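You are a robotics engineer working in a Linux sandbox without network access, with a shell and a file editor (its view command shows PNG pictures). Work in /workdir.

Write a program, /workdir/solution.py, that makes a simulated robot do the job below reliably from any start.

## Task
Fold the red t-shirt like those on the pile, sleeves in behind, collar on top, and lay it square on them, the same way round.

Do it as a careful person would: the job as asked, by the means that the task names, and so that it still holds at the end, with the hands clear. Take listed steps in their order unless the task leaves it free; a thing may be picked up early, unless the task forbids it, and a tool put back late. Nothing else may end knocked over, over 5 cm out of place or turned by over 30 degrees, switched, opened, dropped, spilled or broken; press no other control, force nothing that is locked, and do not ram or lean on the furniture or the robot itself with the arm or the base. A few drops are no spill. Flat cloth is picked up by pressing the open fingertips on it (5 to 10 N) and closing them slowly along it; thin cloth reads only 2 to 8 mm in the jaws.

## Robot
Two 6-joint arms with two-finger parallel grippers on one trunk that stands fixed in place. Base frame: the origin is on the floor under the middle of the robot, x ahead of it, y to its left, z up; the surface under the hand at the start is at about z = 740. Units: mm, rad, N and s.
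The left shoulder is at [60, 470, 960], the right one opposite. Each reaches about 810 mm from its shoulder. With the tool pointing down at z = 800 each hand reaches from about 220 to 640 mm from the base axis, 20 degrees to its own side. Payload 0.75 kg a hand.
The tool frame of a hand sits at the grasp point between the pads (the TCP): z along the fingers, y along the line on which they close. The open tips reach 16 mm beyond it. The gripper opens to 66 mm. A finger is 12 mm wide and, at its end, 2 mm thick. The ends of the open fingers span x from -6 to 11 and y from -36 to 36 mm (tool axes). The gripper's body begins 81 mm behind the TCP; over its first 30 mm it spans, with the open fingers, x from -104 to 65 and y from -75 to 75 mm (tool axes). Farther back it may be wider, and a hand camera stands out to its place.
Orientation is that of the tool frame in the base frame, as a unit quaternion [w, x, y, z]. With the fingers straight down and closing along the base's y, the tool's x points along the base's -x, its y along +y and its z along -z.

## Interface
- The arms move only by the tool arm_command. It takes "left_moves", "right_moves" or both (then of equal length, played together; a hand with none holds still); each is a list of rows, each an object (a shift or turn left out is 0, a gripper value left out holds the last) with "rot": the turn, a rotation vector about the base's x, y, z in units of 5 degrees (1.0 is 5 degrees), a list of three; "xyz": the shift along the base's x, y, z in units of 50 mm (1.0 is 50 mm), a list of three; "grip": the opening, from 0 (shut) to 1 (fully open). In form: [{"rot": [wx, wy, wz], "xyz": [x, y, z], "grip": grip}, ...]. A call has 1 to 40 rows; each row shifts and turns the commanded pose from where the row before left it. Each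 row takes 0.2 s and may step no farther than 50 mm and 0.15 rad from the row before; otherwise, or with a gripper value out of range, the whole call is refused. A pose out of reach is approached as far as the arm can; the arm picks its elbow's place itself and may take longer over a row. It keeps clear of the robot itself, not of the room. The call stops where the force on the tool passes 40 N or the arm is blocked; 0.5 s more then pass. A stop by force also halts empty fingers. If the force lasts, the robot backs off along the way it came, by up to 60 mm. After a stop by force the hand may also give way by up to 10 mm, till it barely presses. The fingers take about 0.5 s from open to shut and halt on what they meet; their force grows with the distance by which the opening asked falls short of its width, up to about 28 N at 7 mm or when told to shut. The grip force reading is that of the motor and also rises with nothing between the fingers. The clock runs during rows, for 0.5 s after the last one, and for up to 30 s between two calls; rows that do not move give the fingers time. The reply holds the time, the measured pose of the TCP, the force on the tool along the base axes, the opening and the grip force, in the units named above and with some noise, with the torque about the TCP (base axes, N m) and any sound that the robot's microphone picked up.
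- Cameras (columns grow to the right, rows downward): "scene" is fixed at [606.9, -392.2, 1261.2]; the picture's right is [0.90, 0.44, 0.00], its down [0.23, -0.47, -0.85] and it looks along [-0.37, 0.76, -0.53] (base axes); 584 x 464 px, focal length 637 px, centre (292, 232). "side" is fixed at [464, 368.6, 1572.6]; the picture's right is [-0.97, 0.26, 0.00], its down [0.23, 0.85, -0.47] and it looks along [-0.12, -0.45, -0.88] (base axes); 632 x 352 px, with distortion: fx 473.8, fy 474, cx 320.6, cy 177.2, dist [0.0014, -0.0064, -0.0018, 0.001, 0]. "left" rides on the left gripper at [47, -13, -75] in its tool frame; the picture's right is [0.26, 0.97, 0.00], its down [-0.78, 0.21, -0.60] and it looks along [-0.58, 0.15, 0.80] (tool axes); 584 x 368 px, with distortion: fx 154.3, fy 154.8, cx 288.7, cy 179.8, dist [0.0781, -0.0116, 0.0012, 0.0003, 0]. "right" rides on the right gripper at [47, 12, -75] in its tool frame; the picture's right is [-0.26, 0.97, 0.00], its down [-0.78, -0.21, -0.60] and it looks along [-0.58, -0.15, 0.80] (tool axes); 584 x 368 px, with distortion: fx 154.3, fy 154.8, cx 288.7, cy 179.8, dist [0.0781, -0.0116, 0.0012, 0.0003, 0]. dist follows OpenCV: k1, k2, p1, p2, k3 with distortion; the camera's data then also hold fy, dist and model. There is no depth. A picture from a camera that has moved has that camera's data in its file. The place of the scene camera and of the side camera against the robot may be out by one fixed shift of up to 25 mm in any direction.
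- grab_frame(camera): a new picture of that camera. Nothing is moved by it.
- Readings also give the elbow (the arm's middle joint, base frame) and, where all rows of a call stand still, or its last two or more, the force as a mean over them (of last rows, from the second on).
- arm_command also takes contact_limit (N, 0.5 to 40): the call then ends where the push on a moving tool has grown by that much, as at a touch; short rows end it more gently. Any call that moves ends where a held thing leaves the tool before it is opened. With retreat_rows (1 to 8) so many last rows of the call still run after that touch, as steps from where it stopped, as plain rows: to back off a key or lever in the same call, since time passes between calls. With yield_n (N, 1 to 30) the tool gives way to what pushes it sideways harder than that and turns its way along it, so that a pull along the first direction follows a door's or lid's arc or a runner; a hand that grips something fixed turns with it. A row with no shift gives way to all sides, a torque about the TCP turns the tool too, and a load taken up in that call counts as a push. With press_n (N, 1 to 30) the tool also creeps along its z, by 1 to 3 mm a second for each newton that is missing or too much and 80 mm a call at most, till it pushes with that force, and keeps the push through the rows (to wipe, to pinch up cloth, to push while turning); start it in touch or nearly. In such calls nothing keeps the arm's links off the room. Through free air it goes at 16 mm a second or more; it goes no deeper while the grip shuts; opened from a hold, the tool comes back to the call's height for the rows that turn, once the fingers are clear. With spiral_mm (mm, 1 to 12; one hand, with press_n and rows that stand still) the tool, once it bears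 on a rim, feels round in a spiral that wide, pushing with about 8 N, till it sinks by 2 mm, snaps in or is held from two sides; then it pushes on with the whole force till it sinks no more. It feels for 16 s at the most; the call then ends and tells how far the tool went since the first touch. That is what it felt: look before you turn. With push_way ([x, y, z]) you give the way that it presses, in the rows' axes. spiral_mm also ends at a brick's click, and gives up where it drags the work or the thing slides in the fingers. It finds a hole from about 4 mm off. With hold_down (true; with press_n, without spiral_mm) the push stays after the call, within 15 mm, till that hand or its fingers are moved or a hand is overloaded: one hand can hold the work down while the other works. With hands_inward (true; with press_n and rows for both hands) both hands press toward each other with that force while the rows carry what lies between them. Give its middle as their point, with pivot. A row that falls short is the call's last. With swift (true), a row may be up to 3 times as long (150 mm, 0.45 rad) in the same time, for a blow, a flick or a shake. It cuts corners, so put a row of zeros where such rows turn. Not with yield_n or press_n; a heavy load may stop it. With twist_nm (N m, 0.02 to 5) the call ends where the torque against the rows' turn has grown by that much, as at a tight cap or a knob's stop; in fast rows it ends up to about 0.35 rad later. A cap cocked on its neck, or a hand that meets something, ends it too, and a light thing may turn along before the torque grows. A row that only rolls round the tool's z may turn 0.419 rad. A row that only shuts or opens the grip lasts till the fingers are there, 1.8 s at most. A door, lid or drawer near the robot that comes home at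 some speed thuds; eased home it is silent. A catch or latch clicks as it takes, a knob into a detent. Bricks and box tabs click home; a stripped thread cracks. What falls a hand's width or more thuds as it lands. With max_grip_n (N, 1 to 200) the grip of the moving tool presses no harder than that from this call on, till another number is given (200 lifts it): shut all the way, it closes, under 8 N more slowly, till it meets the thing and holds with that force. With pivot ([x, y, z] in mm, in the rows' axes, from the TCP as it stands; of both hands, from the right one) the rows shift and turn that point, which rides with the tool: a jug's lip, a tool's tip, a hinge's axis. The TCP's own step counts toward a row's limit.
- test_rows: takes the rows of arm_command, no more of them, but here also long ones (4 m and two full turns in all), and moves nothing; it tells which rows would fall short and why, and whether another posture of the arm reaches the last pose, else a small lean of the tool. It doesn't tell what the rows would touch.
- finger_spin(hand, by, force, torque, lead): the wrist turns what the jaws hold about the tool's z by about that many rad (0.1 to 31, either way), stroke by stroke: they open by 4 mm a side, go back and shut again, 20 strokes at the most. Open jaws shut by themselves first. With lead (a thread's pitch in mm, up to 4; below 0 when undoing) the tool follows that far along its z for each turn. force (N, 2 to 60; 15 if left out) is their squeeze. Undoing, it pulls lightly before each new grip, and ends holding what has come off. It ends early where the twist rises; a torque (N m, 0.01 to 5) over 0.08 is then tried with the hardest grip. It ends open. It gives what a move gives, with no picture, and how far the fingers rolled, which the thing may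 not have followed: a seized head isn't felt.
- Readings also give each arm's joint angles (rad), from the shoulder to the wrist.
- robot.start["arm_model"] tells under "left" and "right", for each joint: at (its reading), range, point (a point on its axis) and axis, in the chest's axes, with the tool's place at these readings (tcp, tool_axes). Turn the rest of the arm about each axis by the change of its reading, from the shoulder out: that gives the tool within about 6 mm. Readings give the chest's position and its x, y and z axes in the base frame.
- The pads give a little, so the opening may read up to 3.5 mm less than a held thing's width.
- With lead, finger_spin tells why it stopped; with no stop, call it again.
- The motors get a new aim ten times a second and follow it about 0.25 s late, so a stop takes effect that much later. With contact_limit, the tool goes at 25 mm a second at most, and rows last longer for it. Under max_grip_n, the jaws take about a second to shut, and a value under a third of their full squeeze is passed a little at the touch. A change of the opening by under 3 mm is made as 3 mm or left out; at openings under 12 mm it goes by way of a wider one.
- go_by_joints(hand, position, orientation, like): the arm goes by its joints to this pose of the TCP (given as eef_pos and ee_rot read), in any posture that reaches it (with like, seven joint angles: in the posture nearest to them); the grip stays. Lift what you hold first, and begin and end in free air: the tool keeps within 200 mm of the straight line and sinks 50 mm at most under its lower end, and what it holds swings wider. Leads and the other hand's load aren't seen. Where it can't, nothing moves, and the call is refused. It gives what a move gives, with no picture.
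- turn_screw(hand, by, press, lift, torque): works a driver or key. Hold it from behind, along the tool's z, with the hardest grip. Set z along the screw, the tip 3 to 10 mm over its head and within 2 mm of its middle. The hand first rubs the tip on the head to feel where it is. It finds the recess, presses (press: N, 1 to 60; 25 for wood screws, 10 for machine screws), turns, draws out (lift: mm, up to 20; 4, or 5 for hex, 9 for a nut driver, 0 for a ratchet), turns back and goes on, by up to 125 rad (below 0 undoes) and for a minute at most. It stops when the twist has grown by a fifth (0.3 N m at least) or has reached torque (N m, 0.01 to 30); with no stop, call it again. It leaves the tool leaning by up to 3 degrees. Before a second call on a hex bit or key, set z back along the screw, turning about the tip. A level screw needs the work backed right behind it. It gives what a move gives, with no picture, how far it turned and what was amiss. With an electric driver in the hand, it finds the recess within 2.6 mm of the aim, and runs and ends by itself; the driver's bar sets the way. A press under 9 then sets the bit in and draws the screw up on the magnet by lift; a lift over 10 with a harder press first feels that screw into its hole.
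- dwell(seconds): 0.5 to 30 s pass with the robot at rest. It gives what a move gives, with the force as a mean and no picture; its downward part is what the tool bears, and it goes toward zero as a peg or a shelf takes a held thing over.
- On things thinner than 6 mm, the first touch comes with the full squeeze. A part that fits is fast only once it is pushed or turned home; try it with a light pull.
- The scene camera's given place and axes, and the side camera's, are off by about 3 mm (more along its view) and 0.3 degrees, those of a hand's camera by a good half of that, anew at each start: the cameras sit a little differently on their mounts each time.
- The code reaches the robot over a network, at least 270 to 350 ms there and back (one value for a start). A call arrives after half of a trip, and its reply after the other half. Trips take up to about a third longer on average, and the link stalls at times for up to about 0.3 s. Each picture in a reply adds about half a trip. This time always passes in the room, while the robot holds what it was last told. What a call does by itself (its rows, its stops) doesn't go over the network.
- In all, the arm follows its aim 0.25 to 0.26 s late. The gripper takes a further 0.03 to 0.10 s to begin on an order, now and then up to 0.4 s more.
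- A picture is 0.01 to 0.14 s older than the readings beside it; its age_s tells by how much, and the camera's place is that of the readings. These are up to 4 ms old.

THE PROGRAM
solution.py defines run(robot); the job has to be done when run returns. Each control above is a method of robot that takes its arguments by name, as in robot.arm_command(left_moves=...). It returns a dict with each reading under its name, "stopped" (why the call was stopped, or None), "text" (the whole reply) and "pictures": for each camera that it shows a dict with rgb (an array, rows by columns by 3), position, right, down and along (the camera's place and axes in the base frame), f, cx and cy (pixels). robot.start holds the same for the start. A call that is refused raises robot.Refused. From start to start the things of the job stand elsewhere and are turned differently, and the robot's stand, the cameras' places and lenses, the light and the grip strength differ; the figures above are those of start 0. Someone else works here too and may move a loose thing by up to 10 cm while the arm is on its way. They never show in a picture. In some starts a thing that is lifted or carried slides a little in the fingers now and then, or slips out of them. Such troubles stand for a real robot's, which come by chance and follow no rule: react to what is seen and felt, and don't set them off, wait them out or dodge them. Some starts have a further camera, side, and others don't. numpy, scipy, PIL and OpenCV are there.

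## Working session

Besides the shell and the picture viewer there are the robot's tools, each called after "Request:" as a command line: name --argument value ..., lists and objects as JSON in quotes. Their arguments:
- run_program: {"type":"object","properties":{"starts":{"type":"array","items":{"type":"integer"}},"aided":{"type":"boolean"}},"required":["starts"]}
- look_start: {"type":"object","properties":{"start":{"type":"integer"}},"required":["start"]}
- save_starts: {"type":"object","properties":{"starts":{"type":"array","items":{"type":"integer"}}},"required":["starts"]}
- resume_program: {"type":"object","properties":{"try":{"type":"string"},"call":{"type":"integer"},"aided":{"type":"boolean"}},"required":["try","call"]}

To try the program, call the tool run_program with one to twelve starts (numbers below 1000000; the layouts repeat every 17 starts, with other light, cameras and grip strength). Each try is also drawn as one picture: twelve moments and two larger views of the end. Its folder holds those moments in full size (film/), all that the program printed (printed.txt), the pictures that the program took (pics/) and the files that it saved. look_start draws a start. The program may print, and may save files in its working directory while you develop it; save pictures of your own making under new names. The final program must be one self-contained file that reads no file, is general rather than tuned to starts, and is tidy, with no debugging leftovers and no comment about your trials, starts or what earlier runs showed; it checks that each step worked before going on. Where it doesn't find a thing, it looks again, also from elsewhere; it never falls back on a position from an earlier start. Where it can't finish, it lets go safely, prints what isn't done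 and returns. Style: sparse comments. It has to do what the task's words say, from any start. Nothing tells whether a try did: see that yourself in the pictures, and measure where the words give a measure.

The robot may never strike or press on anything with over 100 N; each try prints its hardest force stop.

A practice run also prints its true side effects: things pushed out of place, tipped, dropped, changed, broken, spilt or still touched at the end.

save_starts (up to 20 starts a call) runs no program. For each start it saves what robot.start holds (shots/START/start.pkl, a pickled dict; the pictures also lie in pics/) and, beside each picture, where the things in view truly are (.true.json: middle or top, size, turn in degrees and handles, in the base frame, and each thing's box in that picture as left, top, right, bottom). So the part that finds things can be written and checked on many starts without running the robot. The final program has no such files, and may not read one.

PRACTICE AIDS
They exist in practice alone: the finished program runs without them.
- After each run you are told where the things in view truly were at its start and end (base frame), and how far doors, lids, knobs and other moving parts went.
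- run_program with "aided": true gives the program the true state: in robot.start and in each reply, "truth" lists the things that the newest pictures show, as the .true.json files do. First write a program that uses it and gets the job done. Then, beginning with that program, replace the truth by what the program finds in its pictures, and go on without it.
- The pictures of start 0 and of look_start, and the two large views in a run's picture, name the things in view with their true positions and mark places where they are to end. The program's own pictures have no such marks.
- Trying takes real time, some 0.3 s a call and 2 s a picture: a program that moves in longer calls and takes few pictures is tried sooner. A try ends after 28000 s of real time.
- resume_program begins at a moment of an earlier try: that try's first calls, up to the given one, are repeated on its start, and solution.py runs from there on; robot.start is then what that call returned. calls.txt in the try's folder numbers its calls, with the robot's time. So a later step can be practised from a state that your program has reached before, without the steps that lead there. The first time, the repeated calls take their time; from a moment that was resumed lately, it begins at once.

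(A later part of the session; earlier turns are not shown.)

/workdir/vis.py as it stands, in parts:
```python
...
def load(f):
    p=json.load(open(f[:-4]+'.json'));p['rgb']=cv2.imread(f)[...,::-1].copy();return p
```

```bash
cd /workdir; cat e4.py; cat res.py; cat e5.py
```

```text
PILES={0:(463,547,-72),1:(402,564,-78),2:(375,581,-83),3:(411,574,-89),4:(417,566,-93),5:(503,555,-70),6:(401,537,-71),7:(450,574,-92),8:(398,556,-89),9:(388,559,-89),10:(410,538,-89),11:(417,552,-80),12:(533,557,-81),13:(540,545,-75),14:(491,593,-88),15:(448,546,-80),16:(500,564,-94)}
def run(robot):
    A=Arms(robot)
    n=startno(robot)
    V={7:dict(half=55,sl=1,H=100,ins=12),11:dict(half=45,sl=1,H=100,ins=12),16:dict(half=65,sl=1,H=100,ins=12),6:dict(half=55,sl=0,H=100,ins=12),
       10:dict(half=45,sl=0,H=100,ins=12),15:dict(half=65,sl=0,H=100,ins=12),
       12:dict(half=55,sl=1,H=80,ins=5),13:dict(half=45,sl=1,H=80,ins=5),5:dict(half=65,sl=1,H=120,ins=5),1:dict(half=84,sl=1,H=120,ins=5),
       0:dict(half=55,sl=1,H=100,ins=0),14:dict(half=55,sl=1,H=100,ins=20)}[n]
    op=.7;W=103
    pc=P(*PILES[n][:2]);pa=PILES[n][2]+90;pu=dirv(pa);pv=dirv(pa+90)
    def survey(l=None,r=None):
        A.move({h:[(np.array(x[:3],float),tool(*x[3:]))] for h,x in(('left',l),('right',r)) if x},240,grip=0,tag='look')
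        snap(robot,[h for h,x in(('left',l),('right',r)) if x])
    if n in(12,13,5,1,0,14):
        survey((420,330,1080,0,15,180),(330,-130,1080,0,10,180))
        survey((450,480,1050,0,10,180),(330,-100,1080,45,0,0))
        survey((420,250,1080,-40,0,0),(330,-130,1050,90,0,0))
    O=np.array([258,86.5,0]);ang=10.1;u=dirv(ang);v=dirv(ang+90);C=O+245*u
    def slide(c0,a0,c1,a1,pts,yaw,bulge=P(0,0),grip=.8,lean=None,speed=130):
        hs=list(pts)
        def pose(h,t,z):
            a=a0+t*(a1-a0);c=c0+t*(c1-c0)+np.sin(np.pi*t)*bulge
            p=at(c+pts[h][0]*dirv(a)+pts[h][1]*dirv(a+90),z)
            d=p-np.array([60,470 if h=='left' else -470,z])
            return p,tool(a+yaw[h],(lean or {}).get(h,0),heading(d))
        A.move({h:[pose(h,0,830)] for h in hs},240,grip=grip)
        A.move({h:[pose(h,0,750)] for h in hs},200,tag='press')
        A.move({h:[pose(h,t,750) for t in np.linspace(0,1,9)[1:]] for h in hs},speed,tag='slide')
        A.move({h:[pose(h,1,840)] for h in hs},200,tag='up')
        return snap(robot)
    t=slide(C,ang,P(445,80),92,{'left':(120,105),'right':(-195,-75)},{'left':0,'right':0},P(15,8));top,bot='left','right'
    dummy=[[258,-165,0],[622,-165,0],[715,221,0],[165,221,0.]]
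    c=np.array(t['own_corners'] if t else dummy)
    O=at((c[0]+c[1])/2,0);ang=heading(c[2:].mean(0)-O);u=dirv(ang);v=dirv(ang+90)
    def pinch(g,R,op,z=750):
        hs=list(g)
        A.move({h:[(at(g[h],z+75),R[h])] for h in hs},240,grip=op)
        A.move({h:[(at(g[h],z),R[h])] for h in hs},200,tag='press')
        rows={h:still(A,h,7,closing(op),-1) for h in hs}
        A.send(rows,'close',press_n=6,push_way=[0,0,-1])
    def release(hs,op=.4):
        A.send({k:still(A,k,2,[op,op],1) for k in hs},'open')
        A.move({k:[(A.cmd[k][0]+UP*80,A.cmd[k][1])] for k in hs},240,tag='up')
    def go(ws,spd,tag): A.move({k:[w[k] for w in ws] for k in ws[0]},spd,tag=tag)
    def fold(g,out,h,back,over):
        R={k:tool(heading(g['left']-g['right'])) for k in HANDS}
        pinch(g,R,op)
        d=g['left']-g['right'];d/=np.linalg.norm(d)
        T={'left':4*d,'right':-4*d}
        W_=lambda s,z:{k:(at(g[k]+T[k]+s*out,758+z),R[k]) for k in HANDS}
        go([W_(-back*.08,h*.35),W_(-back*.4,h*.8),W_(-back,h+10)],200,'peel')
        go([W_(-back*.6,h*.55),W_(-back*.25+over*.3,h*.22),W_(over,18)],160,'lay')
        release(HANDS)
        return snap(robot)
    t=fold({top:O+450*u+W*v,bot:O+20*u+W*v},v,170,150,20)
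    if t:
        c=np.array(t['own_corners']);nk=at(t['neck'],0)
        O=at(c[1],0)+180*v;ang=heading(nk-O);u=dirv(ang);v=dirv(ang+90)
    else: O=O+30*v
    t=fold({top:O+450*u-W*v,bot:O+20*u-W*v},-v,170,135,0)
    if t:
        nk=at(t['neck'],0);O=O+((nk-O)@v)*v;O=nk-478*u
    M=O+234*u
    t=slide(M,ang,P(435,55),-6,{'left':(65,60),'right':(-140,-60)},{'left':0,'right':-90},P(0,10),grip=.5)
    if t:
        c=np.array(t['own_corners']);nk=at(t['neck'],0);O=at((c[0]+c[1])/2,0);ang=heading(nk-O);u=dirv(ang);v=dirv(ang+90);M=nk-234*u
    else: ang=0;u=dirv(0);v=dirv(90);M=P(435,55)
    half=V['half'];Y={'left':90,'right':-90};ln={45:24,55:19,65:14,84:10}[half]
    S={'left':1,'right':-1}
    def two(m,a,z,half,lean=0):
        return {k:(at(m+S[k]*half*dirv(a+90),z),Rot.from_rotvec(np.radians(lean)*np.cross(dirv(a),UP))*tool(a+Y[k],ln,a-90*S[k])) for k in HANDS}
    w=two(M,ang,0,half)
    pinch({k:w[k][0] for k in HANDS},{k:w[k][1] for k in HANDS},op);half+=2
    snap(robot,('left','side'))
    y=40
    go([two(M+P(20,0),ang,860,half,10),two(M+P(70,0),0,950,half,25),two(P(585,y),0,1005,half,42)],200,'lift')
    snap(robot)
    go([two(P(505,y),0,978,half,38),two(P(420,y),0,945,half,32)],160,'lay');snap(robot)
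    go([two(P(345,y),0,880,half,25),two(P(295,y),0,792,half,12)],160,'lay')
    release(HANDS)
    survey((330,300,1000,0,0,180),(330,-250,1000,45,0,0));t=snap(robot)
    def bundle(t,B,a):
        if not t: return B,a,108
        c=np.array(t['corners'])*[1,1,0];c=c[np.argsort(c@dirv(a))];nk=at(t['neck'],0);ne=c[:2].mean(0)
        a=heading(nk-ne);B=(nk+ne)/2
        s=np.sort((c-B)@dirv(a+90));return B,a,s[2:].mean()
    B,a,hw=bundle(t,P(400,y),0)
    if V['sl']:
        B1=pc-280*pv
        t=slide(B,a,B1,pa,{'left':(0,0)},{'left':0},grip=1.,speed=150)
        B,a,hw=bundle(t,B1,pa)
    ins=V['ins'];g=B+(hw-ins)*dirv(a+90);H=V['H']
    pinch({'left':g},{'left':tool(a)},.85)
    snap(robot,('left','side'))
    e=pc+(hw-22)*pv
    L=lambda p,z,l=0,a=pa:{'left':(at(p,z),tool(a,l,a+90))}
    s0=pc-135*pv
    go([L(g+5*dirv(a+90),758+H*.5,0,a),L(s0,758+H)] if V['sl'] else [L(g+15*dirv(a+90),800,0,a),L(s0-90*pv,810),L(s0,758+H)],150,'lift');snap(robot)
    go([L(s0+60*pv,758+H),L(s0+130*pv,758+42+(H-42)*.7,10)],120,'drag');snap(robot)
    go([L(e-40*pv,758+42+30,20),L(e,758+42+20,25)],120,'drag');snap(robot)
    release(['left'],.5)
    survey((min(pc[0]+30,490),pc[1]-20,1030,0,12 if pc[0]<470 else 5,180))
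    A.move({'left':[(np.array([420,150,1000.]),tool(0))]},240,tag='away')
    snap(robot)
PILES={0:(463,547,-72),1:(402,564,-78),2:(375,581,-83),3:(411,574,-89),4:(417,566,-93),5:(503,555,-70),6:(401,537,-71),7:(450,574,-92),8:(398,556,-89),9:(388,559,-89),10:(410,538,-89),11:(417,552,-80),12:(533,557,-81),13:(540,545,-75),14:(491,593,-88),15:(448,546,-80),16:(500,564,-94)}
def bundle(t,B=P(400,40),a=0):
    if not t: return B,a,108
    c=np.array(t['corners'])*[1,1,0];c=c[np.argsort(c@dirv(a))];nk=at(t['neck'],0);ne=c[:2].mean(0)
    a=heading(nk-ne);B=(nk+ne)/2
    s=np.sort((c-B)@dirv(a+90));return B,a,s[2:].mean()
def outer(tip,z,a,lam,w):
    "left-hand pose whose outer fingertip is at tip"
    R=tool(a,lam,a-90);return at(tip,z)-R.apply([0,w/2+1,16]),R
def run(robot):
    A=Arms(robot)
    A.cmd={'left':(np.array([330,300,1000.]),tool(0)),'right':(np.array([330,-250,1000.]),tool(45))}
    t=snap(robot,('side',))
    for lam,t0,t1,t2,hold in [(0,7,7,-27,0),(10,7,7,-52,0),(40,12,-35,-40,0),(40,12,-35,-40,1),(25,10,-15,-50,1)]:
        LOG('VARIANT',lam,t0,t1,t2,hold)
        B,a,hw=bundle(t);v=dirv(a+90);E=B+hw*v
        w={'left':[outer(E+t0*v,820,a,lam,66)]}
        if hold: w['right']=[(at(B-25*v,840),tool(a-90,15,a+90))]
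        A.move(w,240,grip={'left':1,'right':.8})
        w={'left':[outer(E+t0*v,734,a,lam,66)]}
        if hold: w['right']=[(at(B-25*v,755),tool(a-90,15,a+90))]
        A.move(w,200,tag='press')
        rows=[outer(E+(t0+(t1-t0)*s)*v,734,a,lam,66)+(1,) for s in np.linspace(0,1,5 if t1!=t0 else 2)]
        rows+=[outer(E+(t1+(t2-t1)*s)*v,734,a,lam,66*(1-s))+(1-s,) for s in np.r_[np.linspace(0,1,7)[1:],1,1]]
        A.send({'left':rows},'close',press_n=5,push_way=[0,0,-1])
        snap(robot,('left',))
        if hold: A.move({'right':[(at(B-100*v,880),tool(a-90,15,a+90))]},240)
        p,R=A.cmd['left']
        A.move({'left':[(p+UP*85+v*10,R)]},150,tag='lift')
        snap(robot,('side','scene'))
        A.move({'left':[(p+UP*15+v*15,R)]},150,tag='down')
        A.send({'left':still(A,'left',2,[.6,.6])},'open')
        A.move({'left':[(p+UP*25+v*70,R),(p+UP*90+v*120,R)]},200,tag='out')
        t=snap(robot,('side',))
```

```bash
cd /workdir; cat cal0.py; cat vis.py; cat kin.py; cat dry.py; cat pk; cat tops.py; cat mont.py
```

```text
from seg0 import *
from scipy.optimize import least_squares
from scipy.spatial.transform import Rotation as Rot
import glob,sys
def rays(p,uv):
    K=np.array([[p['f'],0,p['cx']],[0,p.get('fy',p['f']),p['cy']],[0,0,1.]])
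    n=cv2.undistortPointsIter(uv.reshape(-1,1,2).astype('f8'),K,np.array(p.get('dist',[0]*5),float),None,None,(3,40,1e-9)).reshape(-1,2)
    M=np.array([p['right'],p['down'],p['along']],float);U,_,V=np.linalg.svd(M);M=U@V
    d=np.c_[n,np.ones(len(n))]@M
    return d/np.linalg.norm(d,axis=1)[:,None]
def classes(p):
    r,w,b=redness(p['rgb'])
    ok=(w>.25)&(b>40)
    vals=r[ok];th=cv2.threshold(np.clip((vals+1)*80,0,255).astype('u1'),0,255,cv2.THRESH_OTSU)[0]/80-1
    cloth=(r>th)&(w>.3);wood=(r<=th)&(w>.42)
    k=np.ones((3,3),'u1')
    return cv2.morphologyEx(cloth.astype('u1'),cv2.MORPH_OPEN,k),cv2.morphologyEx(wood.astype('u1'),cv2.MORPH_OPEN,k)
def border(mask,other,minarea=300,step=3,want=True):
    out=[];ot=cv2.dilate(other,np.ones((7,7),'u1'))
    for c in cv2.findContours(mask,cv2.RETR_EXTERNAL,cv2.CHAIN_APPROX_NONE)[0]:
        if cv2.contourArea(c)<minarea: continue
        c=c[:,0];cf=c.astype(float);t=np.roll(cf,-3,0)-np.roll(cf,3,0);n=np.c_[-t[:,1],t[:,0]];n/=np.linalg.norm(n,axis=1)[:,None]+1e-9
        ok=((ot[c[:,1],c[:,0]]>0)==want)&(c>2).all(1)&(c[:,0]<mask.shape[1]-3)&(c[:,1]<mask.shape[0]-3)
        out.append((cf+.5*n)[ok][::step])
    return np.vstack(out) if out else np.zeros((0,2))
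def plane(o,d,z): return (o+d*((z-o[2])/np.minimum(d[:,2],-1e-3))[:,None])[:,:2]
def pdist(P,poly):
    a=poly;b=np.roll(poly,-1,0);e=b-a;q=P[:,None]-a
    t=np.clip((q*e).sum(2)/(e*e).sum(1),0,1);D=np.linalg.norm(q-t[...,None]*e,axis=2);i=D.argmin(1);k=np.arange(len(P))
    return D[k,i]*np.sign(q[k,i,0]*e[i,1]-q[k,i,1]*e[i,0])
HALF=np.array([(0,182),(291,182),(281,217),(387,274),(460,151),(484,72),(501,56),(487,28),(484,0)],float)
TPL=np.vstack([HALF*[1,-1],HALF[::-1][1:]])
def place(T,O,a): c,s=np.cos(np.radians(a)),np.sin(np.radians(a));return T@np.array([[c,s],[-s,c]])+O
SH=place(TPL,(258,86.5),10.1)
TB=np.array([[178,-198],[865,-198],[865,735],[178,735.]])
def fit(p,rot=.06,tr=8):
    cl,wd=classes(p);o=np.array(p['position'])
    d=rays(p,border(cl,wd)+.0);d2=rays(p,border(cl|wd,cl,want=False))
    k=(np.abs(pdist(plane(o,d,742),SH))<60)&(plane(o,d,742)[:,1]<440);d=d[k]
    k=np.abs(pdist(plane(o,d2,740),TB))<70;d2=d2[k]
    def res(x):
        R=Rot.from_rotvec(x[:3]);oo=o+x[3:];a=R.apply(d);b=R.apply(d2)
        return np.r_[pdist(plane(oo,a,742),SH)*a[:,2]**2,pdist(plane(oo,b,740),TB)*b[:,2]**2*.5,x[:3]/rot*2,x[3:]/tr*2]
    x=np.zeros(6)
    for fs in(15,5,1.5): x=least_squares(res,x,loss='cauchy',f_scale=fs,x_scale=[.01]*3+[3]*3).x
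    r=res(x)[:len(d)]
    return x,np.median(np.abs(r)),len(d),plane(o+x[3:],Rot.from_rotvec(x[:3]).apply(d),742),plane(o+x[3:],Rot.from_rotvec(x[:3]).apply(d2),740)
if __name__=='__main__':
    A=[];B=[]
    for s in range(17):
        out=f'{s:2d}'
        for cam in('scene','side'):
            p=load(glob.glob(f'shots/{s}/pics/*_{cam}.png')[0]);x,m,n,a,b=fit(p,.005,15);A.append(a);B.append(b)
            out+=f'  {cam} rot {np.round(np.degrees(x[:3]),1)} t {np.round(x[3:],0)} med {m:.1f} n {n}'
        print(out)
    im=np.full((1600,1100,3),255,'u1')
    Q=place(np.vstack(A)-(258,86.5),(0,0),-10.1)
    im=np.full((1100,1200,3),255,'u1')
    for q in Q: cv2.circle(im,(int(600-2*q[1]),int(1050-2*q[0])),1,(0,0,200))
    cv2.polylines(im,[np.c_[600-2*TPL[:,1],1050-2*TPL[:,0]].astype('i4')],True,(0,150,0));cv2.imwrite('v/a.png',im)
    B=np.vstack(B)
    for i,(ax,v) in enumerate([(0,178),(0,865),(1,-198),(1,735)]): k=np.abs(B[:,ax]-v)<15;print(v,k.sum(),np.percentile(B[k,ax],[25,50,75]) if k.any() else '')
import cv2,numpy as np,json,pickle
def proj(p,P):
    P=np.asarray(P,float); d=P-np.asarray(p['position'])
    x=d@np.asarray(p['right']);y=d@np.asarray(p['down']);z=d@np.asarray(p['along'])
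    ok=z>1; z=np.where(ok,z,1); x=x/z;y=y/z
    if 'dist' in p:
        k1,k2,p1,p2,k3=p['dist']; r2=x*x+y*y; ok&=r2<5.5
        s=1+k1*r2+k2*r2**2+k3*r2**3
        x,y=x*s+2*p1*x*y+p2*(r2+2*x*x),y*s+p1*(r2+2*y*y)+2*p2*x*y
    u=p['f']*x+p['cx'];v=p.get('fy',p['f'])*y+p['cy']
    return np.where(ok,u,-1e4),np.where(ok,v,-1e4)
def top(p,z=742,x0=100,x1=900,y0=-300,y1=850,s=1.0,grid=True):
    xs=np.arange(x1,x0,-s);ys=np.arange(y1,y0,-s)
    X,Y=np.meshgrid(xs,ys,indexing='ij')
    u,v=proj(p,np.stack([X,Y,np.full_like(X,z)],-1))
    im=cv2.remap(np.ascontiguousarray(p['rgb'][...,::-1]),u.astype('f4'),v.astype('f4'),cv2.INTER_CUBIC)
    if grid:
        g=im.copy()
        for x in range(int(np.ceil(x0/100))*100,int(x1),100):
            r=int((x1-x)/s);cv2.line(g,(0,r),(im.shape[1],r),(255,255,0),1);cv2.putText(im,str(x),(2,r-2),0,.4,(255,255,0));cv2.putText(g,str(x),(2,r-2),0,.4,(255,255,0))
        for y in range(int(np.ceil(y0/100))*100,int(y1),100):
            c=int((y1-y)/s);cv2.line(g,(c,0),(c,im.shape[0]),(255,255,0),1);cv2.putText(im,str(y),(c+2,im.shape[0]-4),0,.4,(255,255,0));cv2.putText(g,str(y),(c+2,im.shape[0]-4),0,.4,(255,255,0))
        im=cv2.addWeighted(im,.7,g,.3,0)
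    return im
def load(f):
    p=json.load(open(f[:-4]+'.json'));p['rgb']=cv2.imread(f)[...,::-1].copy();return p
import numpy as np,pickle
from scipy.spatial.transform import Rotation as Rot
S=pickle.load(open('/workdir/shots/0/start.pkl','rb'))
def fk(h,q,M=S['arm_model']):
    m=M[h];R=np.eye(3);t=np.zeros(3);J=[];pts=[]
    for i in range(7):
        a=np.array(m['axis'][i]);p=np.array(m['point'][i])+[0,0,960]
        J.append((R@a,R@p+t))
        if i==2: continue
        Ri=Rot.from_rotvec(a/np.linalg.norm(a)*(q[i]-m['at'][i])).as_matrix()
        t=t+R@(p-Ri@p);R=R@Ri
    P=R@(np.array(m['tcp'])+[0,0,960])+t
    return P,Rot.from_matrix(R@np.array(m['tool_axes']).T),J
def ik(h,P,R,q):
    q=np.array(q,float);rg=np.array(S['arm_model'][h]['range'])
    for it in range(60):
        p,r,J=fk(h,q);e=np.r_[P-p,200*(R*r.inv()).as_rotvec()]
        if np.linalg.norm(e)<.05:break
        A=np.array([np.r_[np.cross(a,p-o),200*a] for a,o in J]).T
        d=A.T@np.linalg.solve(A@A.T+100*np.eye(6),e);d*=min(1,.3/max(1e-9,np.abs(d).max()))
        q=np.clip(q+d,rg[:,0],rg[:,1])
    return q,np.linalg.norm(e)
BODY=np.array([[x,y,z] for x in(-104,-20,65) for y in(-75,0,75) for z in(-81,-111)]+[[60,0,-68],[-150,0,-130]],float)
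class Fake:
    "kinematic stand-in for the robot: reports reach, joint and clearance trouble"
    class Refused(Exception):pass
    def __init__(s,start=S,verbose=True):
        s.start=dict(start);s.v=verbose
        s.q={h:np.array(start[h+'_joint angles']) for h in('left','right')}
        s.c={h:(np.array(start[h+'_eef_pos']),Rot.from_quat(np.roll(start[h+'_ee_rot'],-1))) for h in s.q}
        s.t=0;s.st=dict(start)
    def arm_command(s,left_moves=None,right_moves=None,**kw):
        n=0
        for h,rows in(('left',left_moves),('right',right_moves)):
            if not rows:continue
            n=len(rows);assert n<=40
            worst=0;dq=0;clear=1e9;reach=0;qs=[]
            for r in rows:
                d=np.array(r.get('xyz',[0,0,0]))*50;w=np.radians(np.array(r.get('rot',[0,0,0]))*5)
                k=3 if kw.get('swift') else 1
                assert np.linalg.norm(d)<=50*k and np.linalg.norm(w)<=.15*k,(d,w)
                p,R=s.c[h];p=p+d;R=Rot.from_rotvec(w)*R;s.c[h]=(p,R)
                q,e=ik(h,p,R,s.q[h]);dq=max(dq,np.abs(q-s.q[h]).max());s.q[h]=q;worst=max(worst,e);qs.append(q)
                B=R.apply(BODY)+p
                clear=min(clear,np.maximum(B[:,0]-180,B[:,2]-833).min(),(B[:,2]-742).min(),(740-B[:,1]).min(),(865-B[:,0]).min())
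                J=fk(h,q)[2];reach=max(reach,np.linalg.norm(J[5][1]-J[1][1]))
            qs=np.array(qs)
            if s.v:print(f'   [{h}] rows {n} ikerr {worst:.1f} dq {dq:.2f} clear {clear:.0f} reach {reach:.0f} q4 {qs[:,4].min():.2f}..{qs[:,4].max():.2f} q5 {qs[:,5].min():.2f}..{qs[:,5].max():.2f} q6 {qs[:,6].min():.2f}..{qs[:,6].max():.2f}','!!!!' if worst>1 or clear<12 or dq>.4 else '')
            s.st[h+'_eef_pos']=list(np.round(s.c[h][0],1));s.st[h+'_ee_rot']=list(np.roll(s.c[h][1].as_quat(),1));s.st[h+'_joint angles']=list(s.q[h])
        s.t+=n*.2+.85;s.st['clock']=round(s.t,1)
        return dict(s.st)
    def grab_frame(s,camera): return dict(s.st)
    def dwell(s,seconds): return dict(s.st)
import sys,kin,pickle,importlib.util
sp=importlib.util.spec_from_file_location('s','solution.py');m=importlib.util.module_from_spec(sp);sp.loader.exec_module(m)
m.Arms.log=lambda s,tag:print(tag,s.last['clock'])
st=pickle.load(open(f'shots/{sys.argv[1]}/start.pkl','rb'));st['truth']=[]
F=kin.Fake(st)
if len(sys.argv)>2:
    import numpy as np
    for h,x in zip(("left","right"),eval(sys.argv[2])):
        F.c[h]=(np.array(x[:3],float),m.tool(*x[3:]));F.q[h]=kin.ik(h,*F.c[h],F.q[h])[0]
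m.run(F)
#!/usr/bin/env python3
# pk run starts cam idxs  -> file names
import sys,glob
run,starts,cam,idx=sys.argv[1:5]
for s in starts.split(','):
    fs=sorted(glob.glob(f'runs/{int(run):03d}_start{s}/pics/*_{cam}.png'))
    for i in (range(len(fs)) if idx=='all' else map(int,idx.split(','))):
        if -len(fs)<=i<len(fs): print(fs[i])
import sys,glob
from vis import *
from mont import mont
# tops.py out cols width z x0 x1 y0 y1 files...
o,cols,w,z,x0,x1,y0,y1=sys.argv[1],int(sys.argv[2]),int(sys.argv[3]),*map(float,sys.argv[4:9])
fs=sys.argv[9:]
mont([top(load(f),z,x0,x1,y0,y1,(y1-y0)/w) for f in fs],o,cols,w,labels=[f.split('/')[-3]+' '+f.split('/')[-1][:-4] for f in fs])
import sys,cv2,numpy as np
def mont(files,out,cols=3,w=584,labels=None):
    ims=[]
    for i,f in enumerate(files):
        im=cv2.imread(f) if isinstance(f,str) else f
        s=w/im.shape[1]; im=cv2.resize(im,None,fx=s,fy=s,interpolation=cv2.INTER_AREA if s<1 else cv2.INTER_CUBIC)
        l=labels[i] if labels else ('/'.join(f.split('/')[-3:]) if isinstance(f,str) else str(i))
        cv2.putText(im,l,(3,12),0,0.42,(0,255,255),1)
        ims.append(im)
    h=max(i.shape[0] for i in ims)
    rows=(len(ims)+cols-1)//cols
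    M=np.zeros((rows*h,cols*w,3),np.uint8)
    for k,im in enumerate(ims):
        M[k//cols*h:k//cols*h+im.shape[0],k%cols*w:k%cols*w+im.shape[1]]=im[:,:w]
    cv2.imwrite(out,M)
if __name__=='__main__':
    mont(sys.argv[4:],sys.argv[1],int(sys.argv[2]),int(sys.argv[3]))
```

```bash
cd /workdir; cat seg0.py; ls runs; ls runs/006_start7/pics; cat shots/0/pics/*side.true.json | head -c 2500; echo; cat shots/0/pics/000_left.json; python3 mont.py v/a.png 3 584 runs/006_start7/pics/*left.png runs/006_start7/pics/*right.png 2>&1 | tail -1
```

```text
from vis import *
def redness(rgb):
    f=cv2.GaussianBlur(rgb.astype('f4'),(0,0),.8)+6
    return np.log(f[...,0]*f[...,2]/f[...,1]**2),np.log(f[...,0]/f[...,2]),f.max(2)
002_start13
003_start6
004_start11
004_start16
004_start7
005_start11
005_start12
005_start13
005_start16
005_start6
005_start7
006_start10
006_start11
006_start15
006_start16
006_start6
006_start7
007_start0
007_start1
007_start10
007_start11
007_start12
007_start13
007_start14
007_start15
007_start16
007_start5
007_start6
007_start7
008_start10
000_left.json
000_left.png
000_right.json
000_right.png
000_scene.json
000_scene.png
000_side.json
000_side.png
002_left.json
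002_left.png
003_right.json
003_right.png
006_left.json
006_left.png
007_right.json
007_right.png
009_left.json
009_left.png
010_right.json
010_right.png
017_side.json
017_side.png
018_scene.json
018_scene.png
028_side.json
028_side.png
029_scene.json
029_scene.png
031_left.json
031_left.png
032_right.json
032_right.png
043_side.json
043_side.png
044_scene.json
044_scene.png
046_left.json
046_left.png
047_right.json
047_right.png
048_side.json
048_side.png
049_scene.json
049_scene.png
056_side.json
056_side.png
057_scene.json
057_scene.png
063_left.json
063_left.png
064_right.json
064_right.png
065_side.json
065_side.png
067_side.json
067_side.png
068_scene.json
068_scene.png
070_side.json
070_side.png
071_scene.json
071_scene.png
077_left.json
077_left.png
078_right.json
078_right.png
079_side.json
079_side.png
080_scene.json
080_scene.png
086_side.json
086_side.png
087_scene.json
087_scene.png
089_left.json
089_left.png
090_side.json
090_side.png
091_scene.json
091_scene.png
096_left.json
096_left.png
097_side.json
097_side.png
099_side.json
099_side.png
100_scene.json
100_scene.png
102_side.json
102_side.png
103_scene.json
103_scene.png
105_side.json
105_side.png
106_scene.json
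106_scene.png
110_left.json
110_left.png
113_side.json
113_side.png
114_scene.json
114_scene.png
{"time_s": 0.0, "things": [{"name": "red t-shirt", "centre": [514.0, 132.0, 742.0], "corners": [[226.0, 266.0, 742.0], [290.0, -93.0, 743.0], [687.0, -117.0, 743.0], [591.0, 424.0, 743.0]], "top_z": 747.0, "own_corners": [[226.0, 266.0, 742.0], [290.0, -93.0, 743.0], [687.0, -117.0, 743.0], [591.0, 424.0, 743.0]], "lies_open": 1.0, "neck": [735.0, 170.0, 742.0], "box": [119, 157, 440, 356]}, {"name": "folded red t-shirt", "centre": [463.0, 547.0, 771.0], "size": [215.0, 244.0, 21.0], "yaw": -72.0, "tilt": 0, "foot_top_z": [761.0, 781.0]}, {"name": "folded red t-shirt", "centre": [473.0, 560.0, 750.0], "size": [215.0, 244.0, 21.0], "yaw": -74.0, "tilt": 0, "foot_top_z": [738.0, 762.0]}]}
{"position": [405.4, 352.5, 1123.1], "right": [-0.2545, 0.967, 0.006], "down": [0.7815, 0.202, 0.5901], "along": [0.5696, 0.1548, -0.8073], "f": 154.3, "cx": 288.7, "cy": 179.8, "fy": 154.8, "dist": [0.0781, -0.0116, 0.0012, 0.0003, 0], "model": "radial", "age_s": 0.038}
```

View /workdir/v/a.png

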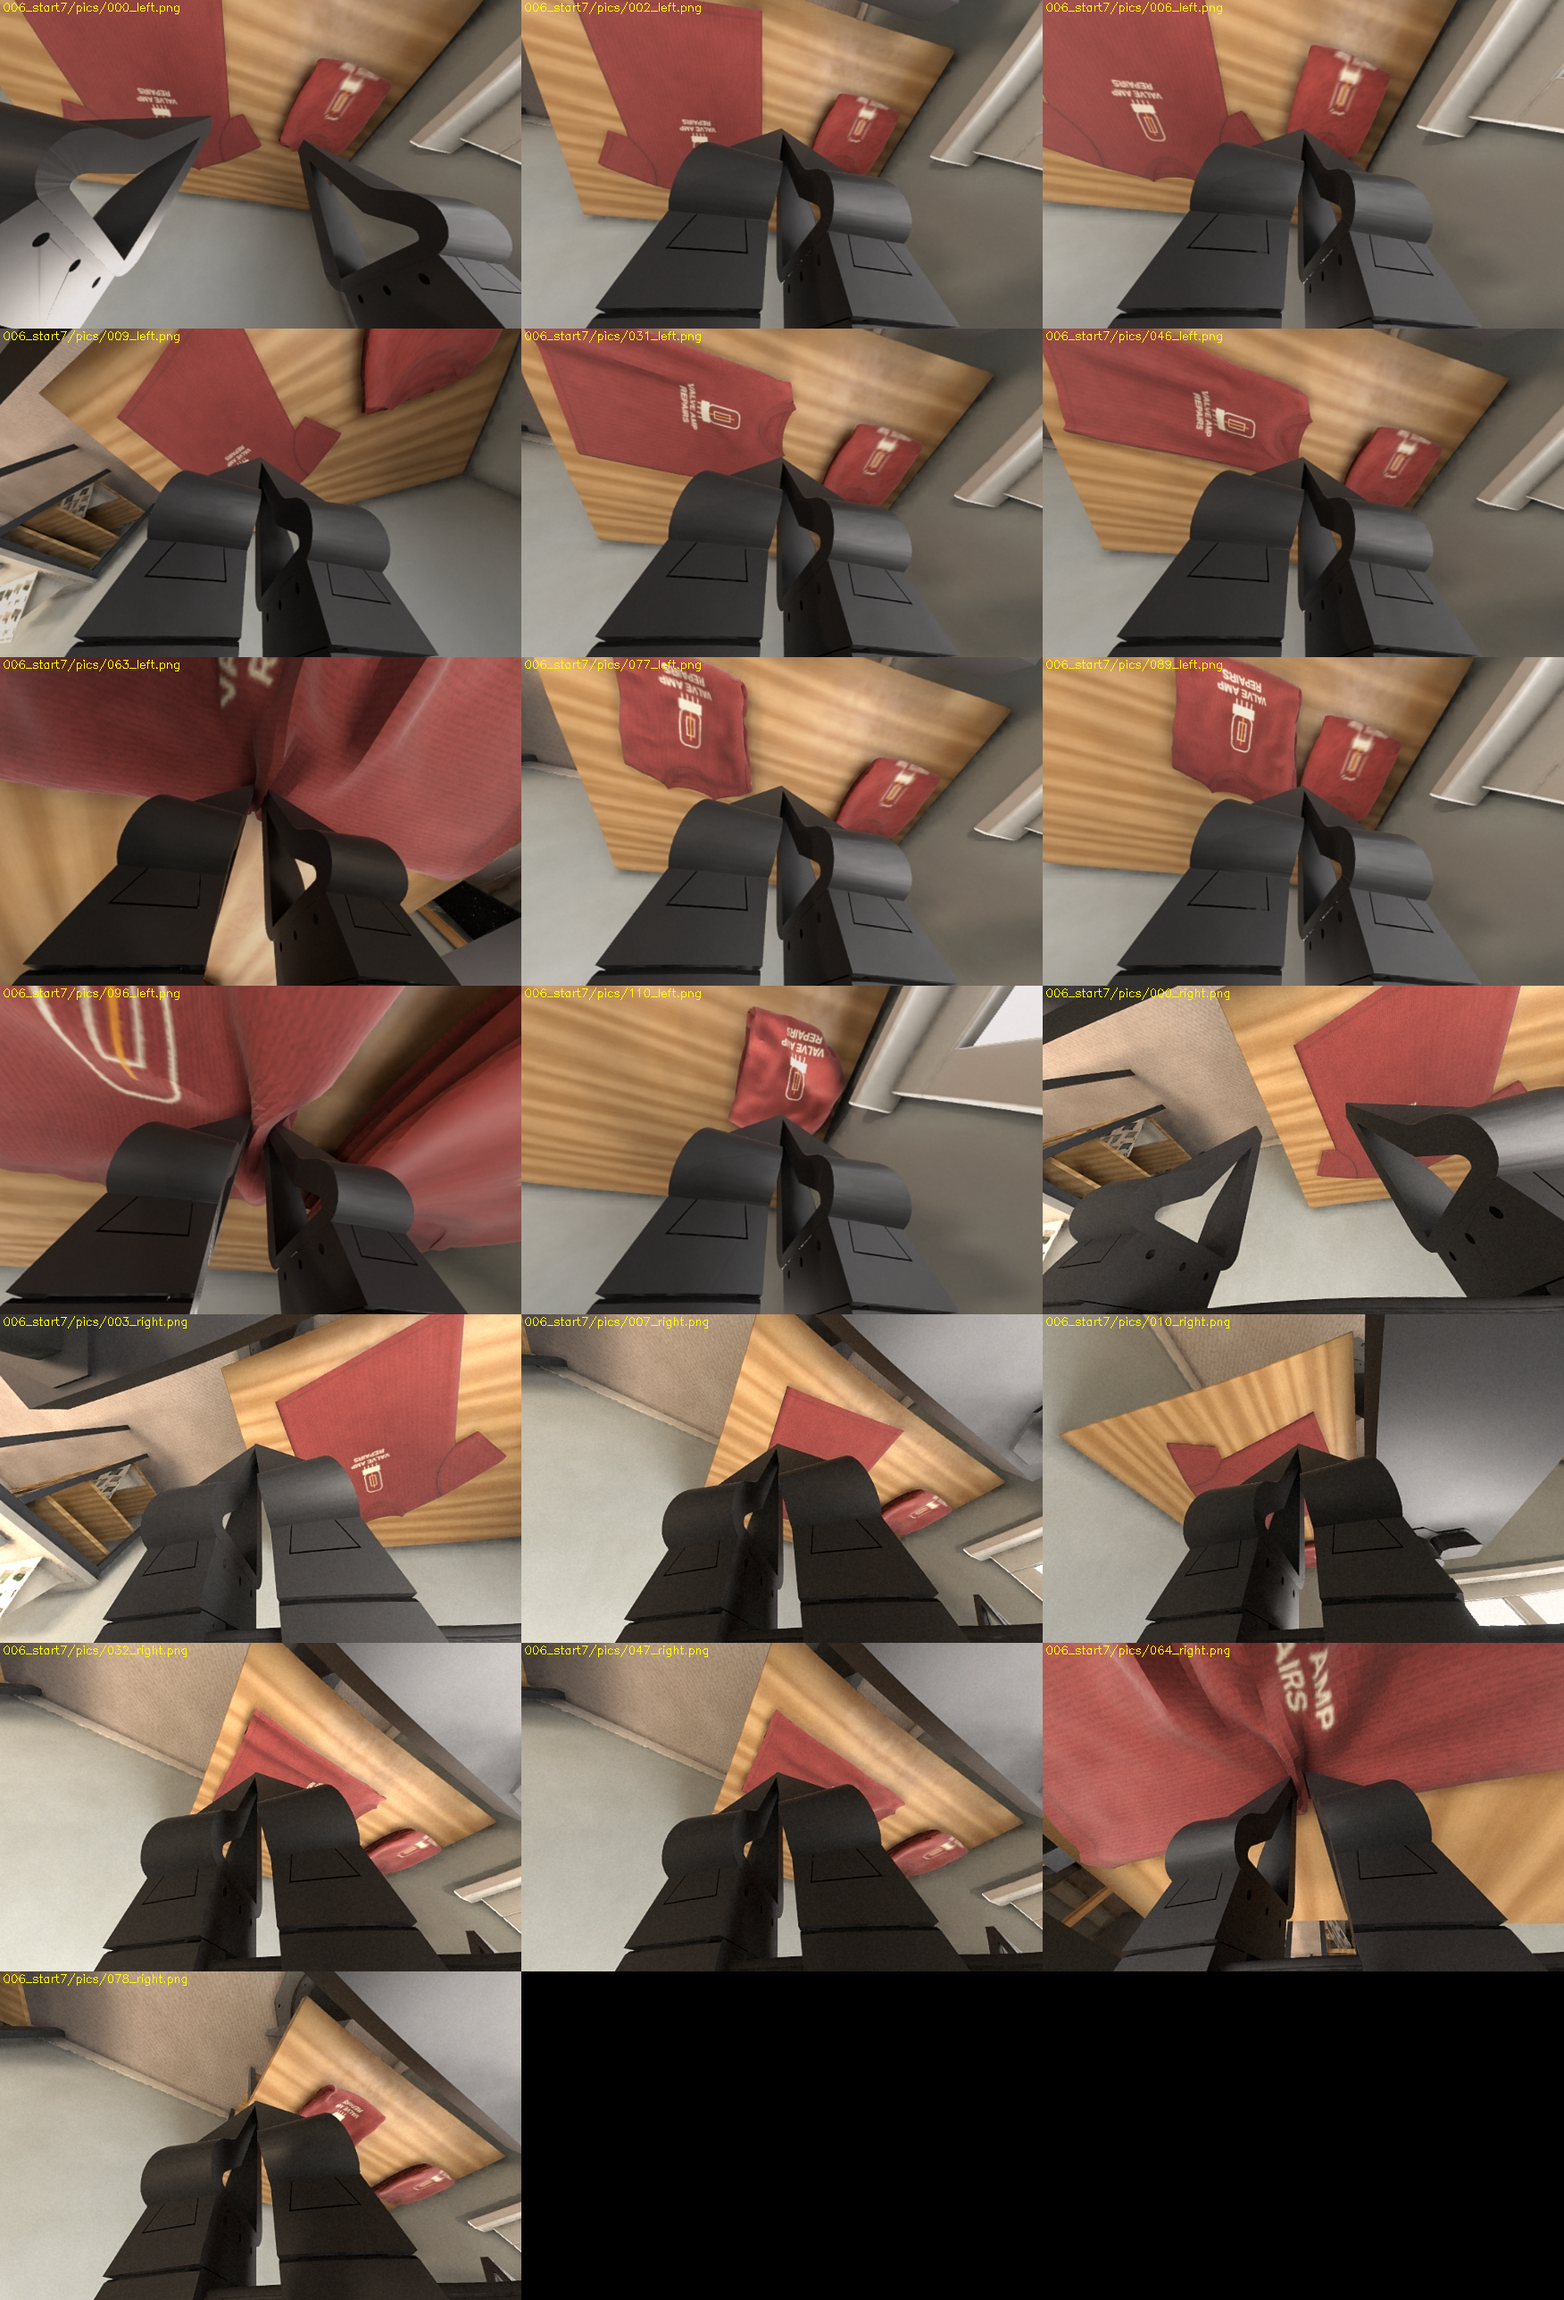

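```bash
cd /workdir; python3 - <<'E'
import pickle,numpy as np
from scipy.spatial.transform import Rotation as Rot
np.set_printoptions(suppress=True,precision=2,linewidth=200)
for s in range(17):
    S=pickle.load(open(f'shots/{s}/start.pkl','rb'));out=f'{s:2d}'
    for h in('left','right'):
        p=S['pictures'][h];R=Rot.from_quat(np.roll(S[h+'_ee_rot'],-1))
        out+=f" {h[0]} {np.round(R.inv().apply(np.array(p['position'])-S[h+'_eef_pos']))} {R.inv().apply(p['along'])} f{p['f']:.0f} {p['rgb'].shape[:2]}"
    for c in('scene','side'):
        p=S['pictures'].get(c)
        out+=f" {c} {np.round(p['position'])} f{p['f']:.0f}" if p else ' -'
    print(out)
E
python3 mont.py v/a.png 5 380 shots/{0,1,2,3,4,5,6,7,8,9,10,11,12,13,14,15,16}/pics/*scene.png
```

```text
 0 l [ 47. -12. -75.] [-0.58  0.15  0.8 ] f154 (368, 584) r [ 47.  13. -74.] [-0.58 -0.15  0.8 ] f154 (368, 584) scene [ 607. -392. 1261.] f637 side [ 464.  369. 1573.] f474
 1 l [ 46. -12. -76.] [-0.58  0.15  0.8 ] f154 (368, 584) r [ 47.  12. -75.] [-0.58 -0.16  0.8 ] f154 (368, 584) scene [ 300. -424. 1300.] f637 side [ 123.  121. 1512.] f474
 2 l [ 47. -12. -75.] [-0.58  0.15  0.8 ] f154 (368, 584) r [ 47.  13. -75.] [-0.58 -0.15  0.8 ] f154 (368, 584) scene [ -44.  410. 1302.] f637 side [ 632.  167. 1510.] f474
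 3 l [ 48. -13. -76.] [-0.58  0.15  0.8 ] f154 (368, 584) r [ 48.  13. -75.] [-0.58 -0.15  0.8 ] f154 (368, 584) scene [  -4.  340. 1445.] f637 side [ 589.  221. 1930.] f474
 4 l [ 47. -12. -76.] [-0.58  0.15  0.8 ] f154 (368, 584) r [ 47.  13. -75.] [-0.58 -0.15  0.8 ] f154 (368, 584) scene [ 752.  429. 1335.] f637 side [ 234.  219. 1531.] f474
 5 l [ 47. -12. -75.] [-0.58  0.15  0.8 ] f154 (368, 584) r [ 47.  13. -74.] [-0.58 -0.15  0.8 ] f154 (368, 584) scene [ 671. -315. 1338.] f637 side [ 137.  169. 1545.] f474
 6 l [ 47. -13. -75.] [-0.58  0.15  0.8 ] f154 (368, 584) r [ 48.  13. -75.] [-0.58 -0.15  0.8 ] f154 (368, 584) scene [ 521. -381. 1357.] f637 side [ 157.  110. 1568.] f474
 7 l [ 47. -12. -75.] [-0.58  0.15  0.8 ] f154 (368, 584) r [ 47.  12. -74.] [-0.58 -0.15  0.8 ] f154 (368, 584) scene [ 746.  586. 1313.] f637 side [ 149.   49. 1568.] f474
 8 l [ 47. -12. -76.] [-0.58  0.15  0.8 ] f154 (368, 584) r [ 47.  13. -75.] [-0.58 -0.15  0.8 ] f154 (368, 584) scene [ 698. -243. 1368.] f637 side [ 612.  243. 1870.] f474
 9 l [ 47. -12. -75.] [-0.58  0.15  0.8 ] f154 (368, 584) r [ 47.  13. -74.] [-0.58 -0.15  0.8 ] f154 (368, 584) scene [ 673. -141. 1435.] f637 side [ 179.  178. 1519.] f474
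10 l [ 47. -12. -75.] [-0.58  0.15  0.8 ] f154 (368, 584) r [ 47.  13. -75.] [-0.58 -0.15  0.8 ] f154 (368, 584) scene [ 757.  128. 1446.] f637 side [ 192.  204. 1536.] f474
11 l [ 47. -12. -75.] [-0.58  0.15  0.8 ] f154 (368, 584) r [ 47.  13. -74.] [-0.58 -0.15  0.8 ] f154 (368, 584) scene [ 745.  425. 1435.] f637 side [ 125.  110. 1556.] f474
12 l [ 48. -13. -75.] [-0.58  0.15  0.8 ] f154 (368, 584) r [ 47.  13. -75.] [-0.58 -0.15  0.8 ] f154 (368, 584) scene [ 568. -354. 1320.] f637 side [ 180.  184. 1582.] f474
13 l [ 48. -12. -75.] [-0.58  0.16  0.8 ] f154 (368, 584) r [ 47.  13. -74.] [-0.58 -0.15  0.8 ] f154 (368, 584) scene [ 742.  238. 1427.] f637 side [ 166.   62. 1890.] f474
14 l [ 48. -12. -75.] [-0.58  0.15  0.8 ] f154 (368, 584) r [ 47.  13. -74.] [-0.58 -0.15  0.8 ] f154 (368, 584) scene [ 546. -248. 1418.] f637 side [ 531.  330. 1548.] f474
15 l [ 48. -12. -76.] [-0.57  0.15  0.8 ] f154 (368, 584) r [ 47.  13. -74.] [-0.58 -0.15  0.8 ] f154 (368, 584) scene [ 393. -438. 1233.] f637 side [ 159.  176. 1512.] f474
16 l [ 48. -12. -75.] [-0.58  0.15  0.8 ] f154 (368, 584) r [ 47.  13. -75.] [-0.58 -0.15  0.8 ] f154 (368, 584) scene [ 674.  488. 1470.] f637 side [ 116.  134. 1569.] f474
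```

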